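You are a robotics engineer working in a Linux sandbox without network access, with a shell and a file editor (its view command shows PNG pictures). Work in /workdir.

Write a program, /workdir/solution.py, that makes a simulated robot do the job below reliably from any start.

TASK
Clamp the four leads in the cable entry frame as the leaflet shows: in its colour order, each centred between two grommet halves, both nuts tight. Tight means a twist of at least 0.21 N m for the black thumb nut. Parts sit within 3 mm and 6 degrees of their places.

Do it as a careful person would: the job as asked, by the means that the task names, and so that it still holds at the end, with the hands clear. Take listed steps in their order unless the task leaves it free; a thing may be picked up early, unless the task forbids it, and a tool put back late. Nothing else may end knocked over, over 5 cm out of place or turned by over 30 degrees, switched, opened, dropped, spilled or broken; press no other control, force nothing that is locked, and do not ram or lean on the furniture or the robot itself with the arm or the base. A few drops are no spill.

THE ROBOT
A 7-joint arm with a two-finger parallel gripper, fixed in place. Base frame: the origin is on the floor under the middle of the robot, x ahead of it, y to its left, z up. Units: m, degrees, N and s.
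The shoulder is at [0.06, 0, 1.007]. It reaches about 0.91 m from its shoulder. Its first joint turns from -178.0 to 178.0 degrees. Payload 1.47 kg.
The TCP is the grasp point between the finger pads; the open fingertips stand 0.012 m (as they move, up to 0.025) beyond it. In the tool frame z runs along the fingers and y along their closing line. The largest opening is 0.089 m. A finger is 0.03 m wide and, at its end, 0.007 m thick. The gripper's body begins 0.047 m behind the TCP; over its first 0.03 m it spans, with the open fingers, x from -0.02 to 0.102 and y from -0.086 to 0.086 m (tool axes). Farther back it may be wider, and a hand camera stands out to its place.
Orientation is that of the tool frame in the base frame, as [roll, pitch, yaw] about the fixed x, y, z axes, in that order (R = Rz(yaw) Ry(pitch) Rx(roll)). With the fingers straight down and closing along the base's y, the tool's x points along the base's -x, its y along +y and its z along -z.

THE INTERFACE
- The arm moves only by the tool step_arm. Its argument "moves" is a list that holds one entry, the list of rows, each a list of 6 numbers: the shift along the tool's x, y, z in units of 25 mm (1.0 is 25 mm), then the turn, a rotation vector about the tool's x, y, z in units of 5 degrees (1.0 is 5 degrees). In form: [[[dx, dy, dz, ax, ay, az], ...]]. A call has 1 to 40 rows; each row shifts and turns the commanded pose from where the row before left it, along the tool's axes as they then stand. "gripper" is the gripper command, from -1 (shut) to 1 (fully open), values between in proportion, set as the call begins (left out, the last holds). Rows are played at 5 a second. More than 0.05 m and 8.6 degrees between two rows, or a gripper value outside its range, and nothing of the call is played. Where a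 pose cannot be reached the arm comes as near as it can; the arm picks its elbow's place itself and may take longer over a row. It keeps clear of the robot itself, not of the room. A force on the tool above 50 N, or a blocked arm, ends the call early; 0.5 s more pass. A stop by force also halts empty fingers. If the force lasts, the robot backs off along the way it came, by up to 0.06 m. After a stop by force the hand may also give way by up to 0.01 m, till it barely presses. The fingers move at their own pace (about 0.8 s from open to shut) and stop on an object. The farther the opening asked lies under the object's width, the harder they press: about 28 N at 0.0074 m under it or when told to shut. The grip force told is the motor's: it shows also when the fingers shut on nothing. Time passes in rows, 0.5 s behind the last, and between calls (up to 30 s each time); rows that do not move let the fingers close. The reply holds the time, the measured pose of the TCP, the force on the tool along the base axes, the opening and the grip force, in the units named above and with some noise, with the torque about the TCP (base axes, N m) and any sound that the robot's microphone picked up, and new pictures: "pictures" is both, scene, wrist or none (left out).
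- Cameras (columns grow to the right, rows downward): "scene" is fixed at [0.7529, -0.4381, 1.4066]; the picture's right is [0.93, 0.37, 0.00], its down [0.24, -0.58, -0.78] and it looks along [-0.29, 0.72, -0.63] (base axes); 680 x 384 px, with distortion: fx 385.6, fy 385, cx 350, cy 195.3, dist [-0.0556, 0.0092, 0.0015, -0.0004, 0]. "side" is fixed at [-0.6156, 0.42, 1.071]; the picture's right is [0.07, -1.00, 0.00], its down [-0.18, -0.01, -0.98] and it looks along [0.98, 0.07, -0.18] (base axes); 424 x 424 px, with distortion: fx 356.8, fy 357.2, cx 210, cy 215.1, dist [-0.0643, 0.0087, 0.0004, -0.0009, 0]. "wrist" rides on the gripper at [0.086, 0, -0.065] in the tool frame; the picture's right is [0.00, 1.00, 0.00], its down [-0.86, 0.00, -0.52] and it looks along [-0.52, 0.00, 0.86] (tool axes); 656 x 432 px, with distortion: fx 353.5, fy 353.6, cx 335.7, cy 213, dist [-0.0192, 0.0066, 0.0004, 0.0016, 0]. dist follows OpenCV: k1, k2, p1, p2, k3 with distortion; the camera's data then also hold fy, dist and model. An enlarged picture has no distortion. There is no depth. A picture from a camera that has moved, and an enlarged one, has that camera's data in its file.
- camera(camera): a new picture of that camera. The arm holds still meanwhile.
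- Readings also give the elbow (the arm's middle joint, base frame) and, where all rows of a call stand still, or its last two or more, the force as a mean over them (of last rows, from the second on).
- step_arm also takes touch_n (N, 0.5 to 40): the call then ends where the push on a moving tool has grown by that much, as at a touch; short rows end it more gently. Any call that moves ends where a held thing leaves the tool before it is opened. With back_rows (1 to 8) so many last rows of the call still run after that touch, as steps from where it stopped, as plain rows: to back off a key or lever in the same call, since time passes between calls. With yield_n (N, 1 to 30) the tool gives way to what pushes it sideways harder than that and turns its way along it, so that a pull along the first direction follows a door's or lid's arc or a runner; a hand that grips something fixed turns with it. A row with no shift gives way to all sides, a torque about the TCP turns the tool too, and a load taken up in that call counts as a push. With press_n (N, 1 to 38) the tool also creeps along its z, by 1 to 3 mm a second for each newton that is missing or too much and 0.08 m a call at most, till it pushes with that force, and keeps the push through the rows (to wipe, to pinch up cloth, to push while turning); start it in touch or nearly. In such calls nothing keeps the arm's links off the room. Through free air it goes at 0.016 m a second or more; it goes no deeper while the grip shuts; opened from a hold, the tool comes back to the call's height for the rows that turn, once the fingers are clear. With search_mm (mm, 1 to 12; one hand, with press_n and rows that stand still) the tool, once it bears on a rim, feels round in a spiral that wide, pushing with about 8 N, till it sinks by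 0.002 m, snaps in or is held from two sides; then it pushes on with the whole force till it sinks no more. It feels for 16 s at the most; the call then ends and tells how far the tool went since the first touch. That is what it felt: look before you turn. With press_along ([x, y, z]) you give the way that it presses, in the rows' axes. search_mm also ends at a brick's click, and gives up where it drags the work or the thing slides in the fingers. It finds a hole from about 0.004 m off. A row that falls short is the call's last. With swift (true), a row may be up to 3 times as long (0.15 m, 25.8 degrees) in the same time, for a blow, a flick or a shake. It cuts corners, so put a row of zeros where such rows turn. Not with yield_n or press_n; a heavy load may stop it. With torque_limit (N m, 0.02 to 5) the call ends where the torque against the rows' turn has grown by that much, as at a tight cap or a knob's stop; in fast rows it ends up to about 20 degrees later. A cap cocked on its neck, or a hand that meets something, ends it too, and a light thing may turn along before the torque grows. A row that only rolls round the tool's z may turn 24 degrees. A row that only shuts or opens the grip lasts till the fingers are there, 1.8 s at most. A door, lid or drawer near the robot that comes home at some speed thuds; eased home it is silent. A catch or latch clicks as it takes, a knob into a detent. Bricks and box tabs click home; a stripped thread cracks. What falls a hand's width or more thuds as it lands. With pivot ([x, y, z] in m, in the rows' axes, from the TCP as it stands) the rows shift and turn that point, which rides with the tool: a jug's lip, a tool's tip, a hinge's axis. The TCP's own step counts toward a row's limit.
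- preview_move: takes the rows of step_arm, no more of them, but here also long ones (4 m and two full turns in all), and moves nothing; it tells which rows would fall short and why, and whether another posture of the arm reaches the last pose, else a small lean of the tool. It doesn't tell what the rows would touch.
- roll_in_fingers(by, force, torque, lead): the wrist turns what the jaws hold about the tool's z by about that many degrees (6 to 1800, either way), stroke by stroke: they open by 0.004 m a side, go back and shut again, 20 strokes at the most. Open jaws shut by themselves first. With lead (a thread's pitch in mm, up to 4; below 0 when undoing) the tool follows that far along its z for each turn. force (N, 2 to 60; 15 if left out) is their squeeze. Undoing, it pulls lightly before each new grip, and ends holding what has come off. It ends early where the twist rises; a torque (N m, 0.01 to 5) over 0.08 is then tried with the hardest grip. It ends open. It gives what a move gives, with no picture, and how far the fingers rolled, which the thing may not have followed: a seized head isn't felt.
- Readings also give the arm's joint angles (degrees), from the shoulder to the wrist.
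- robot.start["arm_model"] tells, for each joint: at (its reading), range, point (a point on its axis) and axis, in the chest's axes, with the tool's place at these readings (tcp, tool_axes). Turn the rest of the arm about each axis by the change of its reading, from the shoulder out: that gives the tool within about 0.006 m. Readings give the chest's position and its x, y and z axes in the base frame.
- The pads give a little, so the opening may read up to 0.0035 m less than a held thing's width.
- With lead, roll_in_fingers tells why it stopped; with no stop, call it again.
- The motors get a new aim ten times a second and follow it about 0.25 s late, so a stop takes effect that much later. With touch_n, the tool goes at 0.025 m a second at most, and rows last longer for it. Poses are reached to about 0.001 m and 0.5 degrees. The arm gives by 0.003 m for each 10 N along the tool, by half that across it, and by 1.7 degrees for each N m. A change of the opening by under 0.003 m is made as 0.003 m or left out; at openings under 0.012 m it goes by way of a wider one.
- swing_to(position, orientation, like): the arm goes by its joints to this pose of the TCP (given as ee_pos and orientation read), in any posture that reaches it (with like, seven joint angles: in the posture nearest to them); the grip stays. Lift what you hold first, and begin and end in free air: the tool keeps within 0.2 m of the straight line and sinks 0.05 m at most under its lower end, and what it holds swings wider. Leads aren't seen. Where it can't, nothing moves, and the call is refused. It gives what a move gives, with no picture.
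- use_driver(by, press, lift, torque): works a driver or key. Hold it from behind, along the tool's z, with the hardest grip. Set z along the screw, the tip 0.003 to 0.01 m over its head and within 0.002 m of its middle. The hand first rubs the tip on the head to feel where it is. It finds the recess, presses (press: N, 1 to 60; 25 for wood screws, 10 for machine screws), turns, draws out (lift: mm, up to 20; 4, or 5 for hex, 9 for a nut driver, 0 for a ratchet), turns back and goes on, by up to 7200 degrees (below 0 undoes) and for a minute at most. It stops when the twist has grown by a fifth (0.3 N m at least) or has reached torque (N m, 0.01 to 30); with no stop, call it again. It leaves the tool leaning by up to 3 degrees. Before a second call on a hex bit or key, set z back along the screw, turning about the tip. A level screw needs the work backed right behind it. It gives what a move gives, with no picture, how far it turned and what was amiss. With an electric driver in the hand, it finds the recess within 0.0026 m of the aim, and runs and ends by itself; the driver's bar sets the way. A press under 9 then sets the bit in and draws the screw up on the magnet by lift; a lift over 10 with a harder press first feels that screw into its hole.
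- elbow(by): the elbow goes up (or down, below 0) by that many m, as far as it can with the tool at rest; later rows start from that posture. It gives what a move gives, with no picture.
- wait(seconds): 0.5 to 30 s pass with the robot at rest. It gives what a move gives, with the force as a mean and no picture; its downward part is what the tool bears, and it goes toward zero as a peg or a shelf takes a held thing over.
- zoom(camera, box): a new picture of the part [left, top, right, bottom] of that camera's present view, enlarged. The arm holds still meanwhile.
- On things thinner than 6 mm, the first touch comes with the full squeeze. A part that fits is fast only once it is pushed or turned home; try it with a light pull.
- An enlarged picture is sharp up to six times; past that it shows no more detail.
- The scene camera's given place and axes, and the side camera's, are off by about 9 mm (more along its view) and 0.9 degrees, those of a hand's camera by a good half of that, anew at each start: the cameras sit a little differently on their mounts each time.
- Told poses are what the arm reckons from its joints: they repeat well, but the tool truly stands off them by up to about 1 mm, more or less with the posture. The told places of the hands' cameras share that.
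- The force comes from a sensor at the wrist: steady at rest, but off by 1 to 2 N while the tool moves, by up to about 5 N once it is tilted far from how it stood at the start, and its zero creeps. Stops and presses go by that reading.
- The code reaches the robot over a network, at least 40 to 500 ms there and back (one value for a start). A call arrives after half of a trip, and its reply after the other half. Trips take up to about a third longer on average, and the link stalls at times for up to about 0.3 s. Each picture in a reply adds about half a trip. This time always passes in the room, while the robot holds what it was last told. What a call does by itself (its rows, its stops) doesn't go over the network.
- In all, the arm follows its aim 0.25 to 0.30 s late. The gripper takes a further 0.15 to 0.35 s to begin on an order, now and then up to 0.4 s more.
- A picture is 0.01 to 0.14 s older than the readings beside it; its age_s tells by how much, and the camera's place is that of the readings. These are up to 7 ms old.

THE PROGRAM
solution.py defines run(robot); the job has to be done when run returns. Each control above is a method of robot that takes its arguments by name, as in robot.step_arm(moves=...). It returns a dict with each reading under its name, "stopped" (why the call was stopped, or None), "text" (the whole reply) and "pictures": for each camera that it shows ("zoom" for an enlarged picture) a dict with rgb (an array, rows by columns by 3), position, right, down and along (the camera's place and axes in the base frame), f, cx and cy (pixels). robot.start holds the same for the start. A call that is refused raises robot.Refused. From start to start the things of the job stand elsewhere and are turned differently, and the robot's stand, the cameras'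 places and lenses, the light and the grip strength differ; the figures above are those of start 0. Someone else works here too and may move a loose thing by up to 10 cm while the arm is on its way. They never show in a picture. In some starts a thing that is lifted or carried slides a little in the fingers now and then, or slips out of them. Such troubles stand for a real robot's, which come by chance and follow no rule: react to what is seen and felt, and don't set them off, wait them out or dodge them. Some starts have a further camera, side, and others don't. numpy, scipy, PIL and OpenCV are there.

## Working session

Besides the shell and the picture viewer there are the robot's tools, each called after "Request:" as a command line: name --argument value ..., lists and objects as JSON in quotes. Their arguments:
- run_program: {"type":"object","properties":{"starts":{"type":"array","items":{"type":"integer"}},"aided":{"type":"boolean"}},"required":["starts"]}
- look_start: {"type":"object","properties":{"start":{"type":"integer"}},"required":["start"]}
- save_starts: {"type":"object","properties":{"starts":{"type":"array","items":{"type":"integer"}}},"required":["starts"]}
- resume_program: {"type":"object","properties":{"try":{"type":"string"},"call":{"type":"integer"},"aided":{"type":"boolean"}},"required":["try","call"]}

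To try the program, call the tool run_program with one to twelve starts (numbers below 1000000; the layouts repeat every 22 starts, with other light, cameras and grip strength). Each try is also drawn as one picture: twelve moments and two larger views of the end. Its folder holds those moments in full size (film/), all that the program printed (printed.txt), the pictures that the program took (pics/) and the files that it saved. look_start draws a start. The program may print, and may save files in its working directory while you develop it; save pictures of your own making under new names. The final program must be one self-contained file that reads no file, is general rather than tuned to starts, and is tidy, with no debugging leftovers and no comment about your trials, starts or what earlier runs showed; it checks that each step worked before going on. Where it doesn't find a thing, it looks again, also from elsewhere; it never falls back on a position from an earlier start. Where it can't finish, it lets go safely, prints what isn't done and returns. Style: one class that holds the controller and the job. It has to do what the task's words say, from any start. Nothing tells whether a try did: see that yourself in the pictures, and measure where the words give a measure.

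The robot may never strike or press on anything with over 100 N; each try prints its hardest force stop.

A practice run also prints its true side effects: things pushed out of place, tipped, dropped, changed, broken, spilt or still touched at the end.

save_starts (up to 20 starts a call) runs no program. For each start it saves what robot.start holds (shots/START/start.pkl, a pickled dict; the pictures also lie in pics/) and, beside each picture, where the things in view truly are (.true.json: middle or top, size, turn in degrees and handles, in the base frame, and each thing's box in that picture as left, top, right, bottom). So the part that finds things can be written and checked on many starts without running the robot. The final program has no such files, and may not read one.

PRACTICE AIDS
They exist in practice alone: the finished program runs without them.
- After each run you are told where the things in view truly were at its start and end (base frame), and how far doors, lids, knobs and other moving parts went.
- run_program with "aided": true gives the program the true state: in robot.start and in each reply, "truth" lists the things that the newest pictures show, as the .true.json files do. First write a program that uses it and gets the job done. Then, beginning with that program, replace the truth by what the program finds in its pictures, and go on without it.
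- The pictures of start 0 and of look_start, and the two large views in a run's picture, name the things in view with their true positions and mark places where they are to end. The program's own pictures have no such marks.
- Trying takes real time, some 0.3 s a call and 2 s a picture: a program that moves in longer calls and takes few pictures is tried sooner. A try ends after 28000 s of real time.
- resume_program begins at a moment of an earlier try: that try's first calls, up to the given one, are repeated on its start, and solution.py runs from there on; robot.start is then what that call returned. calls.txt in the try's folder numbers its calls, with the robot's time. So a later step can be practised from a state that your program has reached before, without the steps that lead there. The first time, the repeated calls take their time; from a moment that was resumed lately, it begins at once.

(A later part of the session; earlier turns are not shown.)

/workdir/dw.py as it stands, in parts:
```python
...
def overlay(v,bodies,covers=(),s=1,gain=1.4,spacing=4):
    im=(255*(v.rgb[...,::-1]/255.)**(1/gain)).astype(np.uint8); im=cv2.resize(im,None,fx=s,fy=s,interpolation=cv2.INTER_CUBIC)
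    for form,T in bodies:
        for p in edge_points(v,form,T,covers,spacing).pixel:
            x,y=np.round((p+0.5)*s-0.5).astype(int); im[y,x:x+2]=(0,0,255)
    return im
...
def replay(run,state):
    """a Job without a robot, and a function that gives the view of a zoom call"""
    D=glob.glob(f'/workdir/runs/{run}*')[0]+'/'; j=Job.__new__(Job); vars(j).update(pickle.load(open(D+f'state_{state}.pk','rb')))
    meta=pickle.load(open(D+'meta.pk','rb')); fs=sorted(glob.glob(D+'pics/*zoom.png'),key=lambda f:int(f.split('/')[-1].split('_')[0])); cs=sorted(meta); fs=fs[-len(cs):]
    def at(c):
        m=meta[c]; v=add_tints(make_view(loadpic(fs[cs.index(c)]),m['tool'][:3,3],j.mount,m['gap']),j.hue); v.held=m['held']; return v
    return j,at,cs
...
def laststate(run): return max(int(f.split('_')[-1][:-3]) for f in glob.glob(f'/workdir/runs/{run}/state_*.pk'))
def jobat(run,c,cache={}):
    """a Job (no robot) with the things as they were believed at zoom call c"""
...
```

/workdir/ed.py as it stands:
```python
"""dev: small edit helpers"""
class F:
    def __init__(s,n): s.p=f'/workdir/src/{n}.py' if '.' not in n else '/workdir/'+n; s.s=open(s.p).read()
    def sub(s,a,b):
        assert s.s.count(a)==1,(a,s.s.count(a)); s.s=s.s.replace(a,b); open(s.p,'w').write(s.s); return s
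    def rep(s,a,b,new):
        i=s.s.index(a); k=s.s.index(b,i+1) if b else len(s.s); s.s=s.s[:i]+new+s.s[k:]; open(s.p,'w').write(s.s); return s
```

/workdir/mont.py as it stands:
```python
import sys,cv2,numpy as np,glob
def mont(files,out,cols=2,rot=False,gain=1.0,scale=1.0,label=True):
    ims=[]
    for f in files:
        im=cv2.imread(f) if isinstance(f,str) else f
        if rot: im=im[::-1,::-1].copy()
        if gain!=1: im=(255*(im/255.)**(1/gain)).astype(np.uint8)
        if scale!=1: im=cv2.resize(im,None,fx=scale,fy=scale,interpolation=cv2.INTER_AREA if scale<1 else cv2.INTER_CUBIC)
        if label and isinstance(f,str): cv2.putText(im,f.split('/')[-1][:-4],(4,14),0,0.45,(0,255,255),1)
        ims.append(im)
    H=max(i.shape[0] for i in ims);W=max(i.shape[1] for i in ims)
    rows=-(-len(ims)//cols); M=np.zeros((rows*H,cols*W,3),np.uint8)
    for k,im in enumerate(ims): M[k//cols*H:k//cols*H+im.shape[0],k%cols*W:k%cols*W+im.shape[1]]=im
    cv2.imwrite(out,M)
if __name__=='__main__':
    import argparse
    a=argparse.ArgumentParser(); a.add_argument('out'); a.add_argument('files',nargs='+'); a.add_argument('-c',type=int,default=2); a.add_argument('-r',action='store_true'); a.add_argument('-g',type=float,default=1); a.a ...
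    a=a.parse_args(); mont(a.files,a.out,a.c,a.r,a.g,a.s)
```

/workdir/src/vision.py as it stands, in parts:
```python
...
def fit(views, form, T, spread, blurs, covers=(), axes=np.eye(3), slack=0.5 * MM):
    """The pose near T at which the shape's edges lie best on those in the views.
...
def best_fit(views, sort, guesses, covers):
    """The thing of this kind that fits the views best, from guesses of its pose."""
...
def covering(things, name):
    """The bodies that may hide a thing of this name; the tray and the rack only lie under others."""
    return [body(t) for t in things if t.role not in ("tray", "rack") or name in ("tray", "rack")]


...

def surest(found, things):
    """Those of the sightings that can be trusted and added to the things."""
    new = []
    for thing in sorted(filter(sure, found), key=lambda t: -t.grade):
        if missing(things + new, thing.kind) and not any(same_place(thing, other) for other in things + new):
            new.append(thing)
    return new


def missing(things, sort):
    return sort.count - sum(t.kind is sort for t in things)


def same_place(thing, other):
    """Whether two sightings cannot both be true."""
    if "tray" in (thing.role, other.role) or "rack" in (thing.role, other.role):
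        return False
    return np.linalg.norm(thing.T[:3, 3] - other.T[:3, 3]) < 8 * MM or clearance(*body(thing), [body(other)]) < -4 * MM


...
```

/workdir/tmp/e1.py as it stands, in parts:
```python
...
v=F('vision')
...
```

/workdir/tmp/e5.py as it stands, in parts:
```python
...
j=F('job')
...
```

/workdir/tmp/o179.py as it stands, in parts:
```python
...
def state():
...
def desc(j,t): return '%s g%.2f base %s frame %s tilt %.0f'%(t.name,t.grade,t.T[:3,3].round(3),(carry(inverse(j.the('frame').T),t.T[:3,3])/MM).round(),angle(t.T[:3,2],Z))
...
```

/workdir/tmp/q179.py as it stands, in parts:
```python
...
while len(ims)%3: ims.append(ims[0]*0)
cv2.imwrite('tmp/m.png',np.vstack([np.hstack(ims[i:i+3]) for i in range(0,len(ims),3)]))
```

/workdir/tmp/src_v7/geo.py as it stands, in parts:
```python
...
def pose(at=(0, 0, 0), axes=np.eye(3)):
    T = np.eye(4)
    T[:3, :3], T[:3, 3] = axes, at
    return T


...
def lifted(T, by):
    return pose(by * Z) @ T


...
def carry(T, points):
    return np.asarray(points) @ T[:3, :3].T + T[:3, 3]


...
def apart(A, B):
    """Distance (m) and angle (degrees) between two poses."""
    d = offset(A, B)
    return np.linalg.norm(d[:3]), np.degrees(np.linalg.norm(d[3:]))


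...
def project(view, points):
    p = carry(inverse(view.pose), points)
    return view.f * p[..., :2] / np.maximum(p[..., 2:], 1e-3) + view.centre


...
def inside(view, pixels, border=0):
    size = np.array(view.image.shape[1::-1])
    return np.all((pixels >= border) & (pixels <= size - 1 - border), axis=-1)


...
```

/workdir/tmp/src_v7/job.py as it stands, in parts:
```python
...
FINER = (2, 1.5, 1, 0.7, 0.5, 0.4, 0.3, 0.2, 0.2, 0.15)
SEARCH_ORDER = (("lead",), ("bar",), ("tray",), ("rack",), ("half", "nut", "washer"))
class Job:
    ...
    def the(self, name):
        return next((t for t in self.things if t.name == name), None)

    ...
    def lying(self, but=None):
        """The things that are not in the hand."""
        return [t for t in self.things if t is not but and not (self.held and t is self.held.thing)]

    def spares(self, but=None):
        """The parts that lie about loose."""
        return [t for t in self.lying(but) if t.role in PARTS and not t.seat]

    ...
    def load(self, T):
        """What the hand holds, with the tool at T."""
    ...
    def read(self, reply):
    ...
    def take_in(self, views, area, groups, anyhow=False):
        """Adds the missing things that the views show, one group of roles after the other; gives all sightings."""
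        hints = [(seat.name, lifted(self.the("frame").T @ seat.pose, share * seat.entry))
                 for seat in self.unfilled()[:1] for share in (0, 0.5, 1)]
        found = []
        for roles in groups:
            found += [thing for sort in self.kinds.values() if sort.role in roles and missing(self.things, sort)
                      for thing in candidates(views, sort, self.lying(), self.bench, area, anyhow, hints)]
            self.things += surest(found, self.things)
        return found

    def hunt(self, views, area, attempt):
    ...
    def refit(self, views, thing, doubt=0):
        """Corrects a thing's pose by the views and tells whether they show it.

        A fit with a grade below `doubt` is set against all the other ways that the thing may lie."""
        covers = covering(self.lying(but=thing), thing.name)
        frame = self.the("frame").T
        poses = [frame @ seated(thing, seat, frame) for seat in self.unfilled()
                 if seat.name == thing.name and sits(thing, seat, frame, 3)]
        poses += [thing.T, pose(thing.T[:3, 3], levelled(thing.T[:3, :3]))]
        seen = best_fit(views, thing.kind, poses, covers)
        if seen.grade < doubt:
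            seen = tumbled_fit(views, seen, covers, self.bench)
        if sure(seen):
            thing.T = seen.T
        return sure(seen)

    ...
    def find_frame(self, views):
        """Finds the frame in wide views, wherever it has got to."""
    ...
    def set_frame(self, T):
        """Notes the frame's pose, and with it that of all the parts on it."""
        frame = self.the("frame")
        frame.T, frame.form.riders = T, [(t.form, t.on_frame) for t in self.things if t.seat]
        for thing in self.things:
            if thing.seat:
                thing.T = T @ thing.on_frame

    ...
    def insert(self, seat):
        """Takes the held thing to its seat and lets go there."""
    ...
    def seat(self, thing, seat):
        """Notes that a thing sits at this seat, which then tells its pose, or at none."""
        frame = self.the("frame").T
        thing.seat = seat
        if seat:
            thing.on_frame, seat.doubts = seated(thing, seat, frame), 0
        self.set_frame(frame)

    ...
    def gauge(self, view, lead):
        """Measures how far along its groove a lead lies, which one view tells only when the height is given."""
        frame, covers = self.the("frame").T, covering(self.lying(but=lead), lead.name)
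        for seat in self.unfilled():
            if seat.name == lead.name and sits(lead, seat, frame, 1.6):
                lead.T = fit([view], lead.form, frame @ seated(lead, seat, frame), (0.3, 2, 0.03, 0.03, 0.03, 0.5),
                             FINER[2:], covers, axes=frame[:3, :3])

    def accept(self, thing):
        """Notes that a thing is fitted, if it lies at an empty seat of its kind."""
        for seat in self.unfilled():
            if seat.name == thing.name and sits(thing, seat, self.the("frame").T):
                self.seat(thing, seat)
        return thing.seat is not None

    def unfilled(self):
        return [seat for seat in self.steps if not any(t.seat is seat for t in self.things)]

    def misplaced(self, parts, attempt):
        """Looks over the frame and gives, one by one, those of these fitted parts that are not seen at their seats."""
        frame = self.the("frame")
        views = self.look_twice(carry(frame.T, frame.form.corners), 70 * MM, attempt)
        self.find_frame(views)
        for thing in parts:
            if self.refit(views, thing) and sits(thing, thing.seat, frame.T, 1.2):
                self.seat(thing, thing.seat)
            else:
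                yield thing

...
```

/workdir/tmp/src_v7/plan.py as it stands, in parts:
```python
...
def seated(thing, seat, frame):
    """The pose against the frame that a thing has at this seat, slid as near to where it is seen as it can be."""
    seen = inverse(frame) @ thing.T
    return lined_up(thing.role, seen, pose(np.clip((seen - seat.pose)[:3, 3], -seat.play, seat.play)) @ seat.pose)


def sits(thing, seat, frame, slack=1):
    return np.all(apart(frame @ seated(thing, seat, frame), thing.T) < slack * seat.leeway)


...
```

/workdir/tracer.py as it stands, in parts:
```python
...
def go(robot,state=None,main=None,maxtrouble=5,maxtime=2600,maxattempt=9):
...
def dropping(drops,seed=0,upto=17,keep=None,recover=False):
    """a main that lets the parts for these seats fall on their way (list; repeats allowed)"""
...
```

```bash
cd /workdir && cat > tmp/emptyseat.py <<'E'
from dw import *
import collections
res=collections.defaultdict(list)
for D in sorted(glob.glob('runs/047_*'))[int(sys.argv[1])::2]:
    run=D.split('/')[-1]; meta=pickle.load(open(D+'/meta.pk','rb')); cs=sorted(meta)
    for c,c2 in zip(cs,cs[1:]):
        if meta[c]['held'] or not any(s for n,i,T,s in meta[c]['things']): continue
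        try: j,at,_=jobat(run,c2)
        except Exception as e: continue
        F=j.the('frame'); un=j.unfilled()
        if not un: continue
        s=un[0]; v=at(c); k=j.kinds[s.name]; T=F.T@s.pose
        if any(t.name==s.name and apart(t.T,T)[0]<.03 for t in j.spares()): continue
        if not inside(v,project(v,carry(T,k.form.corners))).mean()>.7: continue
        cov=covering(j.lying(),s.name)
        for share in (0,.5,1):
            t=best_fit([v],k,[lifted(T,share*s.entry)],cov)
            res[s.name+(' up' if s.pose[2,2]<0 else '')].append((round(float(t.grade),2),bool(sits(t,s,F.T)),run[-3:],c,share))
for n,r in res.items(): print(n,len(r),'sitting:',sorted([x for x in r if x[1]],reverse=True)[:3],'other:',sorted([x for x in r if not x[1]],reverse=True)[:2])
E
export OMP_NUM_THREADS=1; time (./py tmp/emptyseat.py 0 > tmp/es0.txt 2>&1 & ./py tmp/emptyseat.py 1; wait; cat tmp/es0.txt)
```

```text
blue half 6 sitting: [] other: [(0.53, False, '157', 181, 0), (0.47, False, '169', 123, 0.5)]
black half 6 sitting: [] other: [(0.49, False, '169', 155, 0), (0.46, False, '169', 155, 0.5)]
black half up 12 sitting: [] other: [(1.24, False, '157', 480, 0), (1.05, False, '169', 356, 1)]
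blue half up 6 sitting: [] other: [(0.75, False, '157', 440, 0.5), (0.73, False, '157', 440, 1)]
bar 30 sitting: [] other: [(0.82, False, '164', 598, 0.5), (0.81, False, '157', 546, 1)]
washer 18 sitting: [] other: [(0.53, False, '169', 539, 0), (0.45, False, '166', 564, 0.5)]
nut 6 sitting: [(0.41, True, '157', 771, 0)] other: [(0.45, False, '157', 768, 0), (0.43, False, '157', 771, 0.5)]
yellow lead 3 sitting: [] other: [(0.15, False, '161', 338, 1), (0.15, False, '161', 338, 0.5)]
bar 42 sitting: [(0.74, True, '163', 566, 0.5)] other: [(0.9, False, '163', 608, 1), (0.9, False, '163', 593, 0)]
washer 12 sitting: [] other: [(0.56, False, '170', 573, 0.5), (0.44, False, '168', 553, 0.5)]
yellow lead 6 sitting: [] other: [(0.17, False, '165', 300, 0), (0.14, False, '165', 300, 1)]
blue half 3 sitting: [] other: [(0.36, False, '168', 135, 0), (0.26, False, '168', 135, 0.5)]
black half 3 sitting: [] other: [(0.48, False, '168', 165, 0), (0.42, False, '168', 165, 0.5)]
black half up 18 sitting: [] other: [(1.3, False, '168', 380, 0), (1.17, False, '168', 380, 0.5)]
blue half up 3 sitting: [] other: [(0.71, False, '168', 435, 0), (0.69, False, '168', 435, 0.5)]
white lead 3 sitting: [] other: [(0.82, False, '170', 308, 0.5), (0.77, False, '170', 308, 0)]
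real	3m38.323s
user	6m43.533s
sys	0m1.945s
```

```bash
cd /workdir && cat > tmp/e2.py <<'E'
from ed import *
j=F('job'); v=F('vision')
j.sub('''            self.things += surest(found, self.things)
        return found
''','''            for thing in sorted(filter(sure, found), key=lambda t: -t.grade):
                rivals = self.spares() if self.seats_at(thing) else self.things
                if missing(self.things, thing.kind) and not any(same_place(thing, other) for other in rivals):
                    self.things.append(thing)
        return found
''')
v.rep('def surest(found, things):','def missing(things, sort):','')
j.sub('''        poses = [frame @ seated(thing, seat, frame) for seat in self.unfilled()
                 if seat.name == thing.name and sits(thing, seat, frame, 3)]
''','''        poses = [frame @ seated(thing, seat, frame) for seat in self.seats_at(thing, 3)]
''')
j.sub('''        for seat in self.unfilled():
            if seat.name == lead.name and sits(lead, seat, frame, 1.6):
                lead.T = fit([view], lead.form, frame @ seated(lead, seat, frame), (0.3, 2, 0.03, 0.03, 0.03, 0.5),
                             FINER[2:], covers, axes=frame[:3, :3])
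''','''        for seat in self.seats_at(lead, 1.6):
            lead.T = fit([view], lead.form, frame @ seated(lead, seat, frame), (0.3, 2, 0.03, 0.03, 0.03, 0.5),
                         FINER[2:], covers, axes=frame[:3, :3])
''')
j.sub('''        for seat in self.unfilled():
            if seat.name == thing.name and sits(thing, seat, self.the("frame").T):
                self.seat(thing, seat)
        return thing.seat is not None
''','''        for seat in self.seats_at(thing):
            self.seat(thing, seat)
        return thing.seat is not None
''')
j.sub('''    def misplaced(self, parts, attempt):''','''    def seats_at(self, thing, slack=1):
        """The empty seats of its kind at which a thing lies."""
        return [seat for seat in self.unfilled()
                if seat.name == thing.name and sits(thing, seat, self.the("frame").T, slack)]

    def misplaced(self, parts, attempt):''')
E
./py tmp/e2.py && grep -n surest src/*.py hooks.py tracer.py; ./py tmp/o179.py | grep TAKEN
cat > tmp/refind2.py <<'E'
exec(open('tmp/o179.py').read().split("if __name__")[0])
j,at=state(); views=[at(c) for c in cs if 840<=c<=870]; j.find_frame(views); j.take_in(views,j.outline,SEARCH_ORDER)
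all_=list(j.things)
for i in (4,7,12,13):
    t=[x for x in all_ if x.seat is j.steps[i]][0]
    j.things=[x for x in all_ if x is not t]; j.set_frame(j.the('frame').T); n=len(j.things)
    f=j.take_in(views,j.outline,SEARCH_ORDER); print(t.name,[ (desc(j,x),j.accept(x)) for x in j.things[n:]],[round(x.grade,2) for x in f])
E
./py tmp/refind2.py
```

```text
False tray g1.55 base [ 0.541 -0.351  0.74 ] frame [-281.  -86.    0.] tilt 0 ['0.60'] TAKEN
False rack g1.50 base [0.472 0.262 0.738] frame [324.  34.  -2.] tilt 0 ['0.61'] TAKEN
False nut g1.61 base [ 0.5   -0.541  0.746] frame [-474.  -60.    7.] tilt 3 ['0.69'] TAKEN
False nut g1.41 base [ 0.654 -0.333  0.743] frame [-253. -196.    3.] tilt 179 ['0.69'] TAKEN
orange lead [('orange lead g1.55 base [ 0.472 -0.136  0.774] frame [-72.   1.  35.] tilt 0', True)] [np.float64(1.55), np.float64(1.55), np.float64(1.55)]
white lead [('white lead g1.49 base [0.483 0.009 0.775] frame [73.  2. 35.] tilt 0', True)] [np.float64(1.05), np.float64(1.1), np.float64(1.07), np.float64(1.16), np.float64(1.5), np.float64(1.49), np.float64(1.49)]
bar [('bar g1.63 base [ 0.479 -0.064  0.801] frame [ 0.  0. 61.] tilt 1', True)] [np.float64(1.1), np.float64(0.88), np.float64(1.09), np.float64(0.69), np.float64(1.63), np.float64(1.63), np.float64(1.4)]
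washer [('washer g1.29 base [ 0.471 -0.165  0.81 ] frame [-102.   -0.   71.] tilt 27', False)] [np.float64(1.07), np.float64(1.29), np.float64(0.83)]
```

```bash
cd /workdir && cat > solution.py <<'E'
import sys; sys.path.insert(0,'/workdir')
import tracer, numpy as np
def run(robot):
    seed=int(np.asarray(robot.start['pictures']['wrist']['rgb']).sum())%100000
    rng=np.random.default_rng(seed)
    tracer.go(robot,main=tracer.dropping([int(rng.integers(4,15)),15,16],seed),maxtrouble=22,maxtime=3600,maxattempt=20)
E
```

```text
(no output)
```

Request:
run_program --starts '[198,199,200,201,203,205,208,212]'

```text
start 198: the program ran to its end; ended at 1948 s after 1221 calls; force stops 0; side effects: none; picture: runs/051_start198/film.png
truly, at the start (base frame, m): 
truly, at the end (base frame, m): cable entry frame middle [0.486, 0.47, 0.782], turned 76.0 degrees; orange sample lead middle [0.469, 0.401, 0.777], turned -103.0 degrees; blue grommet half middle [0.492, 0.494, 0.769], turned -103.0 degrees; blue grommet half middle [0.491, 0.494, 0.787], turned 76.0 degrees; yellow sample lead middle [0.481, 0.447, 0.777], turned -104.0 degrees; black grommet half middle [0.481, 0.447, 0.769], turned -104.0 degrees; black grommet half middle [0.503, 0.541, 0.787], turned 76.0 degrees; green sample lead middle [0.492, 0.494, 0.777], turned -103.0 degrees; blue grommet half middle [0.469, 0.401, 0.769], turned -103.0 degrees; blue grommet half middle [0.469, 0.401, 0.787], turned 77.0 degrees; white sample lead middle [0.503, 0.541, 0.777], turned -104.0 degrees; black grommet half middle [0.503, 0.541, 0.769], turned -104.0 degrees; black grommet half middle [0.481, 0.447, 0.787], turned 76.0 degrees; clamp bar middle [0.486, 0.471, 0.802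], turned 76.0 degrees; brass washer middle [0.463, 0.372, 0.81], turned 91.0 degrees; brass washer middle [0.51, 0.569, 0.81], turned 47.0 degrees
Done.
fitted 17 tight 3 calls 1220 t 1947.6 real 2241 cpu 414 troubles 7

start 199: the program ran to its end; ended at 1371 s after 871 calls; force stops 0; side effects: none; picture: runs/051_start199/film.png
truly, at the start (base frame, m): 
truly, at the end (base frame, m): cable entry frame middle [0.487, 0.33, 0.782], turned -93.0 degrees; orange sample lead middle [0.491, 0.402, 0.777], turned -93.0 degrees; blue grommet half middle [0.491, 0.402, 0.769], turned 87.0 degrees; blue grommet half middle [0.485, 0.306, 0.787], turned 86.0 degrees; yellow sample lead middle [0.488, 0.353, 0.777], turned -93.0 degrees; black grommet half middle [0.488, 0.353, 0.769], turned 87.0 degrees; black grommet half middle [0.483, 0.258, 0.787], turned 87.0 degrees; green sample lead middle [0.484, 0.306, 0.777], turned -93.0 degrees; blue grommet half middle [0.485, 0.305, 0.769], turned -93.0 degrees; blue grommet half middle [0.491, 0.402, 0.787], turned 87.0 degrees; white sample lead middle [0.483, 0.258, 0.777], turned -94.0 degrees; black grommet half middle [0.483, 0.258, 0.769], turned -94.0 degrees; black grommet half middle [0.488, 0.353, 0.787], turned -93.0 degrees; clamp bar middle [0.487, 0.331, 0.802], turned 87.0 degrees; brass washer middle [0.493, 0.431, 0.81], turned 42.0 degrees; brass washer middle [0.481, 0.229, 0.81], turned 105.0 degrees
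Done.
fitted 17 tight 3 calls 871 t 1370.7 real 1601 cpu 327 troubles 4

start 200: the program ran to its end; ended at 3828 s after 1848 calls; force stops 0; side effects: none; picture: runs/051_start200/film.png
truly, at the start (base frame, m): 
truly, at the end (base frame, m): cable entry frame middle [0.493, 0.3, 0.782], turned 68.0 degrees; orange sample lead middle [0.465, 0.234, 0.777], turned -112.0 degrees; blue grommet half middle [0.465, 0.233, 0.769], turned -112.0 degrees; blue grommet half middle [0.502, 0.322, 0.787], turned 68.0 degrees; yellow sample lead middle [0.483, 0.278, 0.777], turned -112.0 degrees; black grommet half middle [0.484, 0.277, 0.769], turned 68.0 degrees; black grommet half middle [0.52, 0.366, 0.787], turned 68.0 degrees; green sample lead middle [0.501, 0.322, 0.777], turned -112.0 degrees; blue grommet half middle [0.502, 0.322, 0.769], turned -112.0 degrees; blue grommet half middle [0.465, 0.233, 0.787], turned 68.0 degrees; white sample lead middle [0.52, 0.367, 0.777], turned -112.0 degrees; black grommet half middle [0.52, 0.367, 0.769], turned -112.0 degrees; black grommet half middle [0.483, 0.277, 0.787], turned 68.0 degrees; clamp bar middle [0.492, 0.3, 0.802], turned -112.0 degrees; brass washer middle [0.455, 0.206, 0.81], turned -148.0 degrees; brass washer middle [0.53, 0.393, 0.81], turned 115.0 degrees
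ABORT
fitted 16 tight 0 calls 1847 t 3827.8 real 3859 cpu 1031 troubles 17

start 201: the program ran to its end; ended at 2070 s after 1238 calls; force stops 0; side effects: none; picture: runs/051_start201/film.png
truly, at the start (base frame, m): 
truly, at the end (base frame, m): cable entry frame middle [0.476, -0.064, 0.782], turned 85.0 degrees; orange sample lead middle [0.469, -0.136, 0.777], turned -95.0 degrees; blue grommet half middle [0.47, -0.136, 0.769], turned -95.0 degrees; blue grommet half middle [0.478, -0.041, 0.787], turned -94.0 degrees; yellow sample lead middle [0.474, -0.089, 0.777], turned 83.0 degrees; black grommet half middle [0.474, -0.088, 0.769], turned 84.0 degrees; black grommet half middle [0.482, 0.008, 0.787], turned 85.0 degrees; green sample lead middle [0.479, -0.04, 0.777], turned -94.0 degrees; blue grommet half middle [0.478, -0.04, 0.769], turned 86.0 degrees; blue grommet half middle [0.47, -0.136, 0.787], turned -95.0 degrees; white sample lead middle [0.481, 0.008, 0.777], turned -95.0 degrees; black grommet half middle [0.482, 0.007, 0.769], turned 85.0 degrees; black grommet half middle [0.474, -0.088, 0.787], turned -96.0 degrees; clamp bar middle [0.477, -0.064, 0.802], turned 85.0 degrees; brass washer middle [0.468, -0.165, 0.81], turned 12.0 degrees; brass washer middle [0.485, 0.036, 0.81], turned 10.0 degrees
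Done.
fitted 17 tight 3 calls 1236 t 2070.3 real 2357 cpu 446 troubles 9

start 203: the program ran to its end; ended at 1591 s after 992 calls; force stops 0; side effects: none; picture: runs/051_start203/film.png
truly, at the start (base frame, m): 
truly, at the end (base frame, m): cable entry frame middle [0.372, 0.445, 0.782], turned -52.0 degrees; orange sample lead middle [0.327, 0.501, 0.777], turned -52.0 degrees; blue grommet half middle [0.327, 0.501, 0.769], turned -52.0 degrees; blue grommet half middle [0.387, 0.426, 0.787], turned 128.0 degrees; yellow sample lead middle [0.358, 0.464, 0.777], turned -51.0 degrees; black grommet half middle [0.357, 0.464, 0.769], turned 129.0 degrees; black grommet half middle [0.416, 0.388, 0.787], turned 128.0 degrees; green sample lead middle [0.386, 0.426, 0.777], turned -52.0 degrees; blue grommet half middle [0.386, 0.426, 0.769], turned 128.0 degrees; blue grommet half middle [0.327, 0.502, 0.787], turned 128.0 degrees; white sample lead middle [0.417, 0.389, 0.777], turned -52.0 degrees; black grommet half middle [0.417, 0.388, 0.769], turned 128.0 degrees; black grommet half middle [0.357, 0.464, 0.787], turned 129.0 degrees; clamp bar middle [0.372, 0.444, 0.802], turned 128.0 degrees; brass washer middle [0.309, 0.525, 0.81], turned 113.0 degrees; brass washer middle [0.435, 0.365, 0.81], turned -17.0 degrees
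Done.
fitted 17 tight 3 calls 990 t 1591.4 real 1663 cpu 227 troubles 5

start 205: the program ran to its end; ended at 1809 s after 1143 calls; force stops 0; side effects: none; picture: runs/051_start205/film.png
truly, at the start (base frame, m): 
truly, at the end (base frame, m): cable entry frame middle [0.466, 0.047, 0.782], turned 20.0 degrees; orange sample lead middle [0.398, 0.023, 0.777], turned -160.0 degrees; blue grommet half middle [0.398, 0.023, 0.769], turned 20.0 degrees; blue grommet half middle [0.488, 0.056, 0.787], turned 20.0 degrees; yellow sample lead middle [0.443, 0.04, 0.777], turned -160.0 degrees; black grommet half middle [0.443, 0.039, 0.769], turned 20.0 degrees; black grommet half middle [0.443, 0.039, 0.787], turned 20.0 degrees; green sample lead middle [0.488, 0.056, 0.777], turned -160.0 degrees; blue grommet half middle [0.488, 0.055, 0.769], turned -160.0 degrees; blue grommet half middle [0.398, 0.023, 0.787], turned 20.0 degrees; white sample lead middle [0.533, 0.072, 0.777], turned -160.0 degrees; black grommet half middle [0.533, 0.071, 0.769], turned 20.0 degrees; black grommet half middle [0.533, 0.072, 0.787], turned -160.0 degrees; clamp bar middle [0.465, 0.047, 0.802], turned 20.0 degrees; brass washer middle [0.371, 0.013, 0.81], turned -5.0 degrees; brass washer middle [0.561, 0.082, 0.81], turned 176.0 degrees
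Done.
fitted 17 tight 3 calls 1143 t 1809.4 real 2115 cpu 263 troubles 5

start 208: the program ran to its end; ended at 1661 s after 1135 calls; force stops 0; side effects: none; picture: runs/051_start208/film.png
truly, at the start (base frame, m): 
truly, at the end (base frame, m): cable entry frame middle [0.346, 0.401, 0.782], turned -128.0 degrees; orange sample lead middle [0.39, 0.458, 0.777], turned 52.0 degrees; blue grommet half middle [0.39, 0.459, 0.769], turned -128.0 degrees; blue grommet half middle [0.332, 0.382, 0.787], turned 52.0 degrees; yellow sample lead middle [0.361, 0.42, 0.777], turned -128.0 degrees; black grommet half middle [0.36, 0.42, 0.769], turned 52.0 degrees; black grommet half middle [0.302, 0.344, 0.787], turned 52.0 degrees; green sample lead middle [0.331, 0.382, 0.777], turned -127.0 degrees; blue grommet half middle [0.331, 0.382, 0.769], turned -127.0 degrees; blue grommet half middle [0.39, 0.458, 0.787], turned 52.0 degrees; white sample lead middle [0.302, 0.344, 0.777], turned 52.0 degrees; black grommet half middle [0.302, 0.344, 0.769], turned -128.0 degrees; black grommet half middle [0.361, 0.42, 0.787], turned 53.0 degrees; clamp bar middle [0.347, 0.401, 0.802], turned 52.0 degrees; brass washer middle [0.284, 0.321, 0.81], turned -70.0 degrees; brass washer middle [0.407, 0.481, 0.81], turned -70.0 degrees
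Done.
fitted 17 tight 3 calls 1135 t 1661.2 real 1733 cpu 160 troubles 5

start 212: the program ran to its end; ended at 2329 s after 1261 calls; force stops 0; side effects: none; picture: runs/051_start212/film.png
truly, at the start (base frame, m): 
truly, at the end (base frame, m): cable entry frame middle [0.493, -0.037, 0.782], turned -102.0 degrees; orange sample lead middle [0.508, 0.033, 0.777], turned -102.0 degrees; blue grommet half middle [0.509, 0.033, 0.769], turned 78.0 degrees; blue grommet half middle [0.488, -0.061, 0.787], turned 78.0 degrees; yellow sample lead middle [0.498, -0.014, 0.777], turned -103.0 degrees; black grommet half middle [0.499, -0.014, 0.769], turned 78.0 degrees; black grommet half middle [0.478, -0.108, 0.787], turned -102.0 degrees; green sample lead middle [0.489, -0.061, 0.777], turned 78.0 degrees; blue grommet half middle [0.488, -0.061, 0.769], turned 78.0 degrees; blue grommet half middle [0.508, 0.033, 0.787], turned 78.0 degrees; white sample lead middle [0.478, -0.108, 0.777], turned -102.0 degrees; black grommet half middle [0.478, -0.108, 0.769], turned -102.0 degrees; black grommet half middle [0.498, -0.014, 0.787], turned 78.0 degrees; clamp bar middle [0.493, -0.037, 0.802], turned -102.0 degrees; brass washer middle [0.515, 0.061, 0.81], turned 2.0 degrees; brass washer middle [0.472, -0.136, 0.81], turned 109.0 degrees
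ABORT
fitted 16 tight 0 calls 1261 t 2328.3 real 2720 cpu 743 troubles 22
```

```bash
cd /workdir; cat lg; ./lg 051_start200 130 | grep -v SEAT | sed -n '/DROP nut/,$p' | head -110
```

```text
#!/bin/bash
for d in /workdir/runs/$1*; do echo "== $(basename $d)"; grep -E '!|SEAT' $d/log.txt | grep -v -E 'TROUBLE.*slipped|SOUND|left the tool|!recover|!lay_ready|!look_around' | sed -E 's/ t[0-9]+ !?/ /' | cut -c1-${2:-120}; [ -f $d/exc.txt ] && tail -8 $d/exc.txt; done
c679 DROP nut f 0.97 at [-99.  -8. 121.]
c689 found [] missing ['nut']
c695 found [] missing ['nut']
c701 found [] missing ['nut']
c701 survey 2
c728 found [] missing []
c740 refit failed 2 nut r52 a22 z11.1 t15 g0.89 d 0.00 0.00 0.00 0.00 0.00 0.00
c746 found ['nut r52 a22 z14.0 t89 g1.54'] missing []
c746 TROUBLE inspect the nut is not where it was
c749 survey 3
c782 found ['tray r65 a12 z-0.0 t0 g1.53', 'rack r54 a73 z-1.1 t0 g1.54', 'nut r73 a4 z13.6 t2 g1.56'] missing ['nut']
c782 found ['nut r52 a22 z13.4 t90 g1.53'] missing []
c836 draw_out
c836 drag
c853 refit 2 nut r51 a19 z5.0 t180 g0.55 d -6.50 16.77 -8.39 89.83 -3.76 0.09
c853 plan nut 25.2s lean 32/58 extra 12 cost 101 pinch 0 at [ 0.   0.  -4.2]
c861 TROUBLE pick the nut is not well in the hand
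c866 survey 3
c899 found ['tray r65 a12 z0.1 t0 g1.55', 'rack r54 a73 z-1.7 t0 g1.53', 'nut r52 a20 z3.9 t179 g1.39'] missing []
c899 found [] missing []
c911 plan nut 32.8s lean 24/66 extra 12 cost 108 pinch 0 at [-7.   0.  -1.6]
c919 TROUBLE pick the nut is not well in the hand
c936 refit 2 nut r52 a20 z5.0 t180 g1.04 d 3.43 4.34 0.50 0.14 0.16 -0.00
c936 plan nut 26.6s lean 24/67 extra 12 cost 110 pinch 0 at [ 6.8  1.8 -1.6]
c944 TROUBLE pick the nut is not well in the hand
c961 refit 2 nut r53 a21 z4.9 t180 g1.11 d 3.89 4.36 0.39 0.08 -0.33 0.00
c961 plan nut 22.7s lean 32/58 extra 12 cost 135 pinch 0 at [-0.6  0.  -9. ]
c969 TROUBLE pick the nut is not well in the hand
c986 refit 2 nut r53 a21 z5.0 t180 g0.79 d 2.02 8.44 0.66 0.62 0.19 0.00
c986 draw_out
c995 TROUBLE move stopped in row 5: the force on the tool changed by as much as was asked
c1004 put_away
c1016 plan nut 12.6s lean 32/58 extra 12 cost 96 pinch 0 at [ 0.   0.  -4.2]
c1026 REFUSED swing_to it found no way there; nothing moved {'position': [0.5946498860112076, -0.012387664163190499, 0.87742260309
c1039 plan nut 0.4s lean 24/66 extra 12 cost 48 pinch 0 at [-1.7  0.   8.2]
c1083 DROP nut f 0.96 at [ 92. -12. 118.]
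c1093 found ['nut r70 a51 z4.9 t179 g1.61'] missing []
c1105 plan nut 13.5s lean 24/66 extra 12 cost 108 pinch 0 at [-7.   0.  -1.6]
c1113 TROUBLE pick the nut is not well in the hand
c1118 survey 11
c1151 found ['tray r65 a12 z-0.6 t0 g1.55', 'rack r54 a73 z-1.5 t0 g1.51', 'nut r70 a51 z3.8 t178 g1.31'] missing []
c1151 found [] missing []
c1163 plan nut 6.2s lean 32/58 extra 7 cost 135 pinch 0 at [-0.6  0.  -7. ]
c1171 TROUBLE pick the nut is not well in the hand
c1188 refit 2 nut r71 a51 z4.9 t180 g0.87 d 7.77 -3.59 0.51 -0.20 -0.18 -0.00
c1188 plan nut 5.6s lean 32/63 extra 7 cost 149 pinch 0 at [-6.1  3.5 -4.2]
c1196 TROUBLE pick the nut is not well in the hand
c1213 refit 2 nut r71 a50 z5.0 t180 g1.19 d 3.76 -3.08 0.53 0.34 -0.11 -0.00
c1213 plan nut 3.9s lean 24/67 extra 12 cost 108 pinch 0 at [-6.8 -1.8 -1.6]
c1221 TROUBLE pick the nut is not well in the hand
c1238 refit 2 nut r71 a50 z5.5 t180 g1.12 d 3.17 3.90 0.89 0.80 -0.45 0.00
c1238 plan nut 4.3s lean 56/37 extra 12 cost 159 pinch 0 at [-1.9 -0.5 -9.7]
c1247 TROUBLE pick the nut is not well in the hand
c1252 survey 15
c1285 found ['tray r65 a12 z0.2 t0 g1.55', 'rack r54 a73 z-1.3 t0 g1.54'] missing ['nut']
c1285 found [] missing ['nut']
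c1291 found [] missing ['nut']
c1297 found [] missing ['nut']
c1303 survey 0
c1330 found ['tray r65 a12 z-0.1 t0 g1.56', 'rack r54 a73 z-1.6 t0 g1.53'] missing ['nut']
c1330 found [] missing ['nut']
c1336 found [] missing ['nut']
c1342 found [] missing ['nut']
c1342 survey 1
c1375 found ['tray r65 a12 z-0.2 t0 g1.53', 'rack r54 a73 z-1.5 t0 g1.55'] missing ['nut']
c1375 found [] missing ['nut']
c1381 found [] missing ['nut']
c1381 survey 2
c1408 found ['tray r65 a12 z-0.6 t0 g1.54', 'rack r54 a73 z-1.0 t0 g1.50'] missing ['nut']
c1408 found [] missing ['nut']
c1414 found [] missing ['nut']
c1420 found [] missing ['nut']
c1420 TROUBLE fill_seat no nut is to be seen
c1429 found [] missing ['nut']
c1435 found [] missing ['nut']
c1441 found [] missing ['nut']
c1441 survey 16
c1468 found ['tray r65 a12 z-0.3 t0 g1.54', 'rack r54 a73 z-1.5 t0 g1.54'] missing ['nut']
c1468 found [] missing ['nut']
c1474 found [] missing ['nut']
c1480 found [] missing ['nut']
c1486 survey 0
c1514 found ['tray r65 a12 z-0.1 t0 g1.56', 'rack r54 a73 z-1.7 t0 g1.54'] missing ['nut']
c1514 found [] missing ['nut']
c1520 found [] missing ['nut']
c1526 found [] missing ['nut']
c1526 survey 1
c1559 found ['tray r65 a12 z-0.3 t0 g1.53', 'rack r54 a73 z-1.7 t0 g1.55'] missing ['nut']
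c1559 found [] missing ['nut']
c1565 found [] missing ['nut']
c1571 found [] missing ['nut']
c1571 survey 2
c1598 found ['tray r65 a12 z-0.6 t0 g1.55', 'rack r54 a73 z-0.7 t0 g1.50'] missing ['nut']
c1598 found [] missing ['nut']
c1604 found [] missing ['nut']
c1610 found [] missing ['nut']
c1616 found [] missing ['nut']
c1616 TROUBLE fill_seat no nut is to be seen
c1625 found [] missing ['nut']
c1631 found [] missing ['nut']
c1637 found [] missing ['nut']
c1643 found [] missing ['nut']
c1643 survey 17
c1676 found ['tray r65 a12 z-0.7 t0 g1.54', 'rack r54 a73 z-1.5 t0 g1.52'] missing ['nut']
c1676 found [] missing ['nut']
c1682 survey 0
c1709 found ['tray r65 a12 z-0.2 t0 g1.55', 'rack r54 a73 z-1.5 t0 g1.54'] missing ['nut']
c1709 found [] missing ['nut']
c1715 found [] missing ['nut']
c1715 survey 1
```

```bash
cd /workdir && ./lg 051_start212 130 | grep -v SEAT | sed -n '/DROP nut/,$p' | head -70
```

```text
c697 DROP nut f 0.84 at [-43.  38. 121.]
c707 found [] missing ['nut']
c713 found [] missing ['nut']
c713 survey 2
c740 found ['tray r60 a-36 z0.1 t0 g1.60', 'rack r49 a32 z-0.8 t0 g1.54', 'nut r67 a-53 z7.0 t4 g1.60'] missing ['nut']
c740 found ['nut r56 a-2 z14.2 t86 g1.31'] missing []
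c789 plan nut 2.8s lean 24/62 extra 7 cost 94 pinch 0 at [10.6  0.   8.2]
c797 TROUBLE pick the nut is not well in the hand
c814 plan nut 3.0s lean 31/70 extra 7 cost 112 pinch 0 at [14.3  0.   7.6]
c822 TROUBLE pick the nut is not well in the hand
c827 survey 3
c861 found ['tray r60 a-36 z0.2 t0 g1.60', 'rack r49 a32 z-1.0 t0 g1.54'] missing ['nut']
c861 found ['nut r56 a-2 z13.5 t88 g1.35'] missing []
c873 draw_out
c873 drag
c873 TROUBLE drag no way to take the nut
c888 draw_out
c888 drag
c888 TROUBLE drag no way to take the nut
c903 draw_out
c903 drag
c903 TROUBLE drag no way to take the nut
c918 draw_out
c918 drag
c918 TROUBLE drag no way to take the nut
c921 survey 7
c955 found ['tray r60 a-36 z-0.4 t0 g1.60', 'rack r49 a32 z-1.4 t0 g1.56'] missing ['nut']
c955 found ['nut r56 a-2 z13.9 t85 g1.36'] missing []
c967 draw_out
c967 drag
c967 TROUBLE drag no way to take the nut
c982 draw_out
c982 drag
c982 TROUBLE drag no way to take the nut
c997 draw_out
c997 drag
c997 TROUBLE drag no way to take the nut
c1012 draw_out
c1012 drag
c1012 TROUBLE drag no way to take the nut
c1015 survey 11
c1048 found ['tray r60 a-36 z-0.1 t0 g1.60', 'rack r49 a32 z-0.9 t0 g1.54'] missing ['nut']
c1048 found ['nut r56 a-2 z14.5 t94 g1.31'] missing []
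c1060 draw_out
c1060 drag
c1060 TROUBLE drag no way to take the nut
c1075 draw_out
c1075 drag
c1075 TROUBLE drag no way to take the nut
c1090 draw_out
c1090 drag
c1090 TROUBLE drag no way to take the nut
c1105 draw_out
c1105 drag
c1105 TROUBLE drag no way to take the nut
c1108 survey 15
c1141 found ['tray r60 a-36 z0.2 t0 g1.59', 'rack r49 a32 z-1.1 t0 g1.54', 'nut r56 a-2 z10.0 t11 g1.19'] missing []
c1141 found [] missing []
c1153 refit 2 nut r56 a-2 z14.9 t90 g0.89 d -0.94 1.49 4.93 -65.85 46.01 -8.65
c1153 draw_out
c1153 drag
c1153 TROUBLE drag no way to take the nut
c1168 draw_out
c1168 drag
c1168 TROUBLE drag no way to take the nut
c1183 draw_out
c1183 drag
c1183 TROUBLE drag no way to take the nut
c1198 draw_out
c1198 drag
```

```bash
cd /workdir && cat > tmp/mz.py <<'E'
from dw import *
run=sys.argv[1]; j,at,cs=replay(run,laststate(run)); ims=[]
for c in map(int,sys.argv[2:]):
    c=min(cs,key=lambda x:abs(x-c)); im=overlay(at(c),[]); im=cv2.resize(im,(394,259),interpolation=cv2.INTER_AREA); cv2.putText(im,str(c),(5,20),0,0.7,(0,0,255),2); ims.append(im)
while len(ims)%4: ims.append(ims[0]*0)
cv2.imwrite('tmp/m.png',np.vstack([np.hstack(ims[i:i+4]) for i in range(0,len(ims),4)]))
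E
./py tmp/mz.py 051_start212 786 789 794 811 814 819 870 873; cp tmp/m.png tmp/m1.png; ./py tmp/mz.py 051_start200 1102 1110 1168 1238 1244 1270 1273 1276; ./py -c "
import cv2,numpy as np
cv2.imwrite('tmp/m.png',np.vstack([cv2.imread('tmp/m1.png'),cv2.imread('tmp/m.png')]))"; awk '$1>="c1100" && $1<="c1250" && length($1)==5' runs/051_start200/log.txt | grep -E "STOP|grip|picked|SOUND" | cut -c1-150 | head; sed -n '/^c1105/,/^c1113/p' runs/051_start200/log.txt | cut -c1-160; grep -c "" runs/051_start200/calls.txt
```

```text
c1105 t2178 refit 2 nut r70 a51 z5.0 t180 g1.67 d -0.10 0.05 0.11 0.90 0.72 0.01
c1105 t2178 plan nut 13.3s None
c1105 t2178 !lay_ready
c1105 t2178 !plan nut 13.5s lean 24/66 extra 12 cost 108 pinch 0 at [-7.   0.  -1.6]
c1113 t2223 !TROUBLE pick the nut is not well in the hand
1847
```

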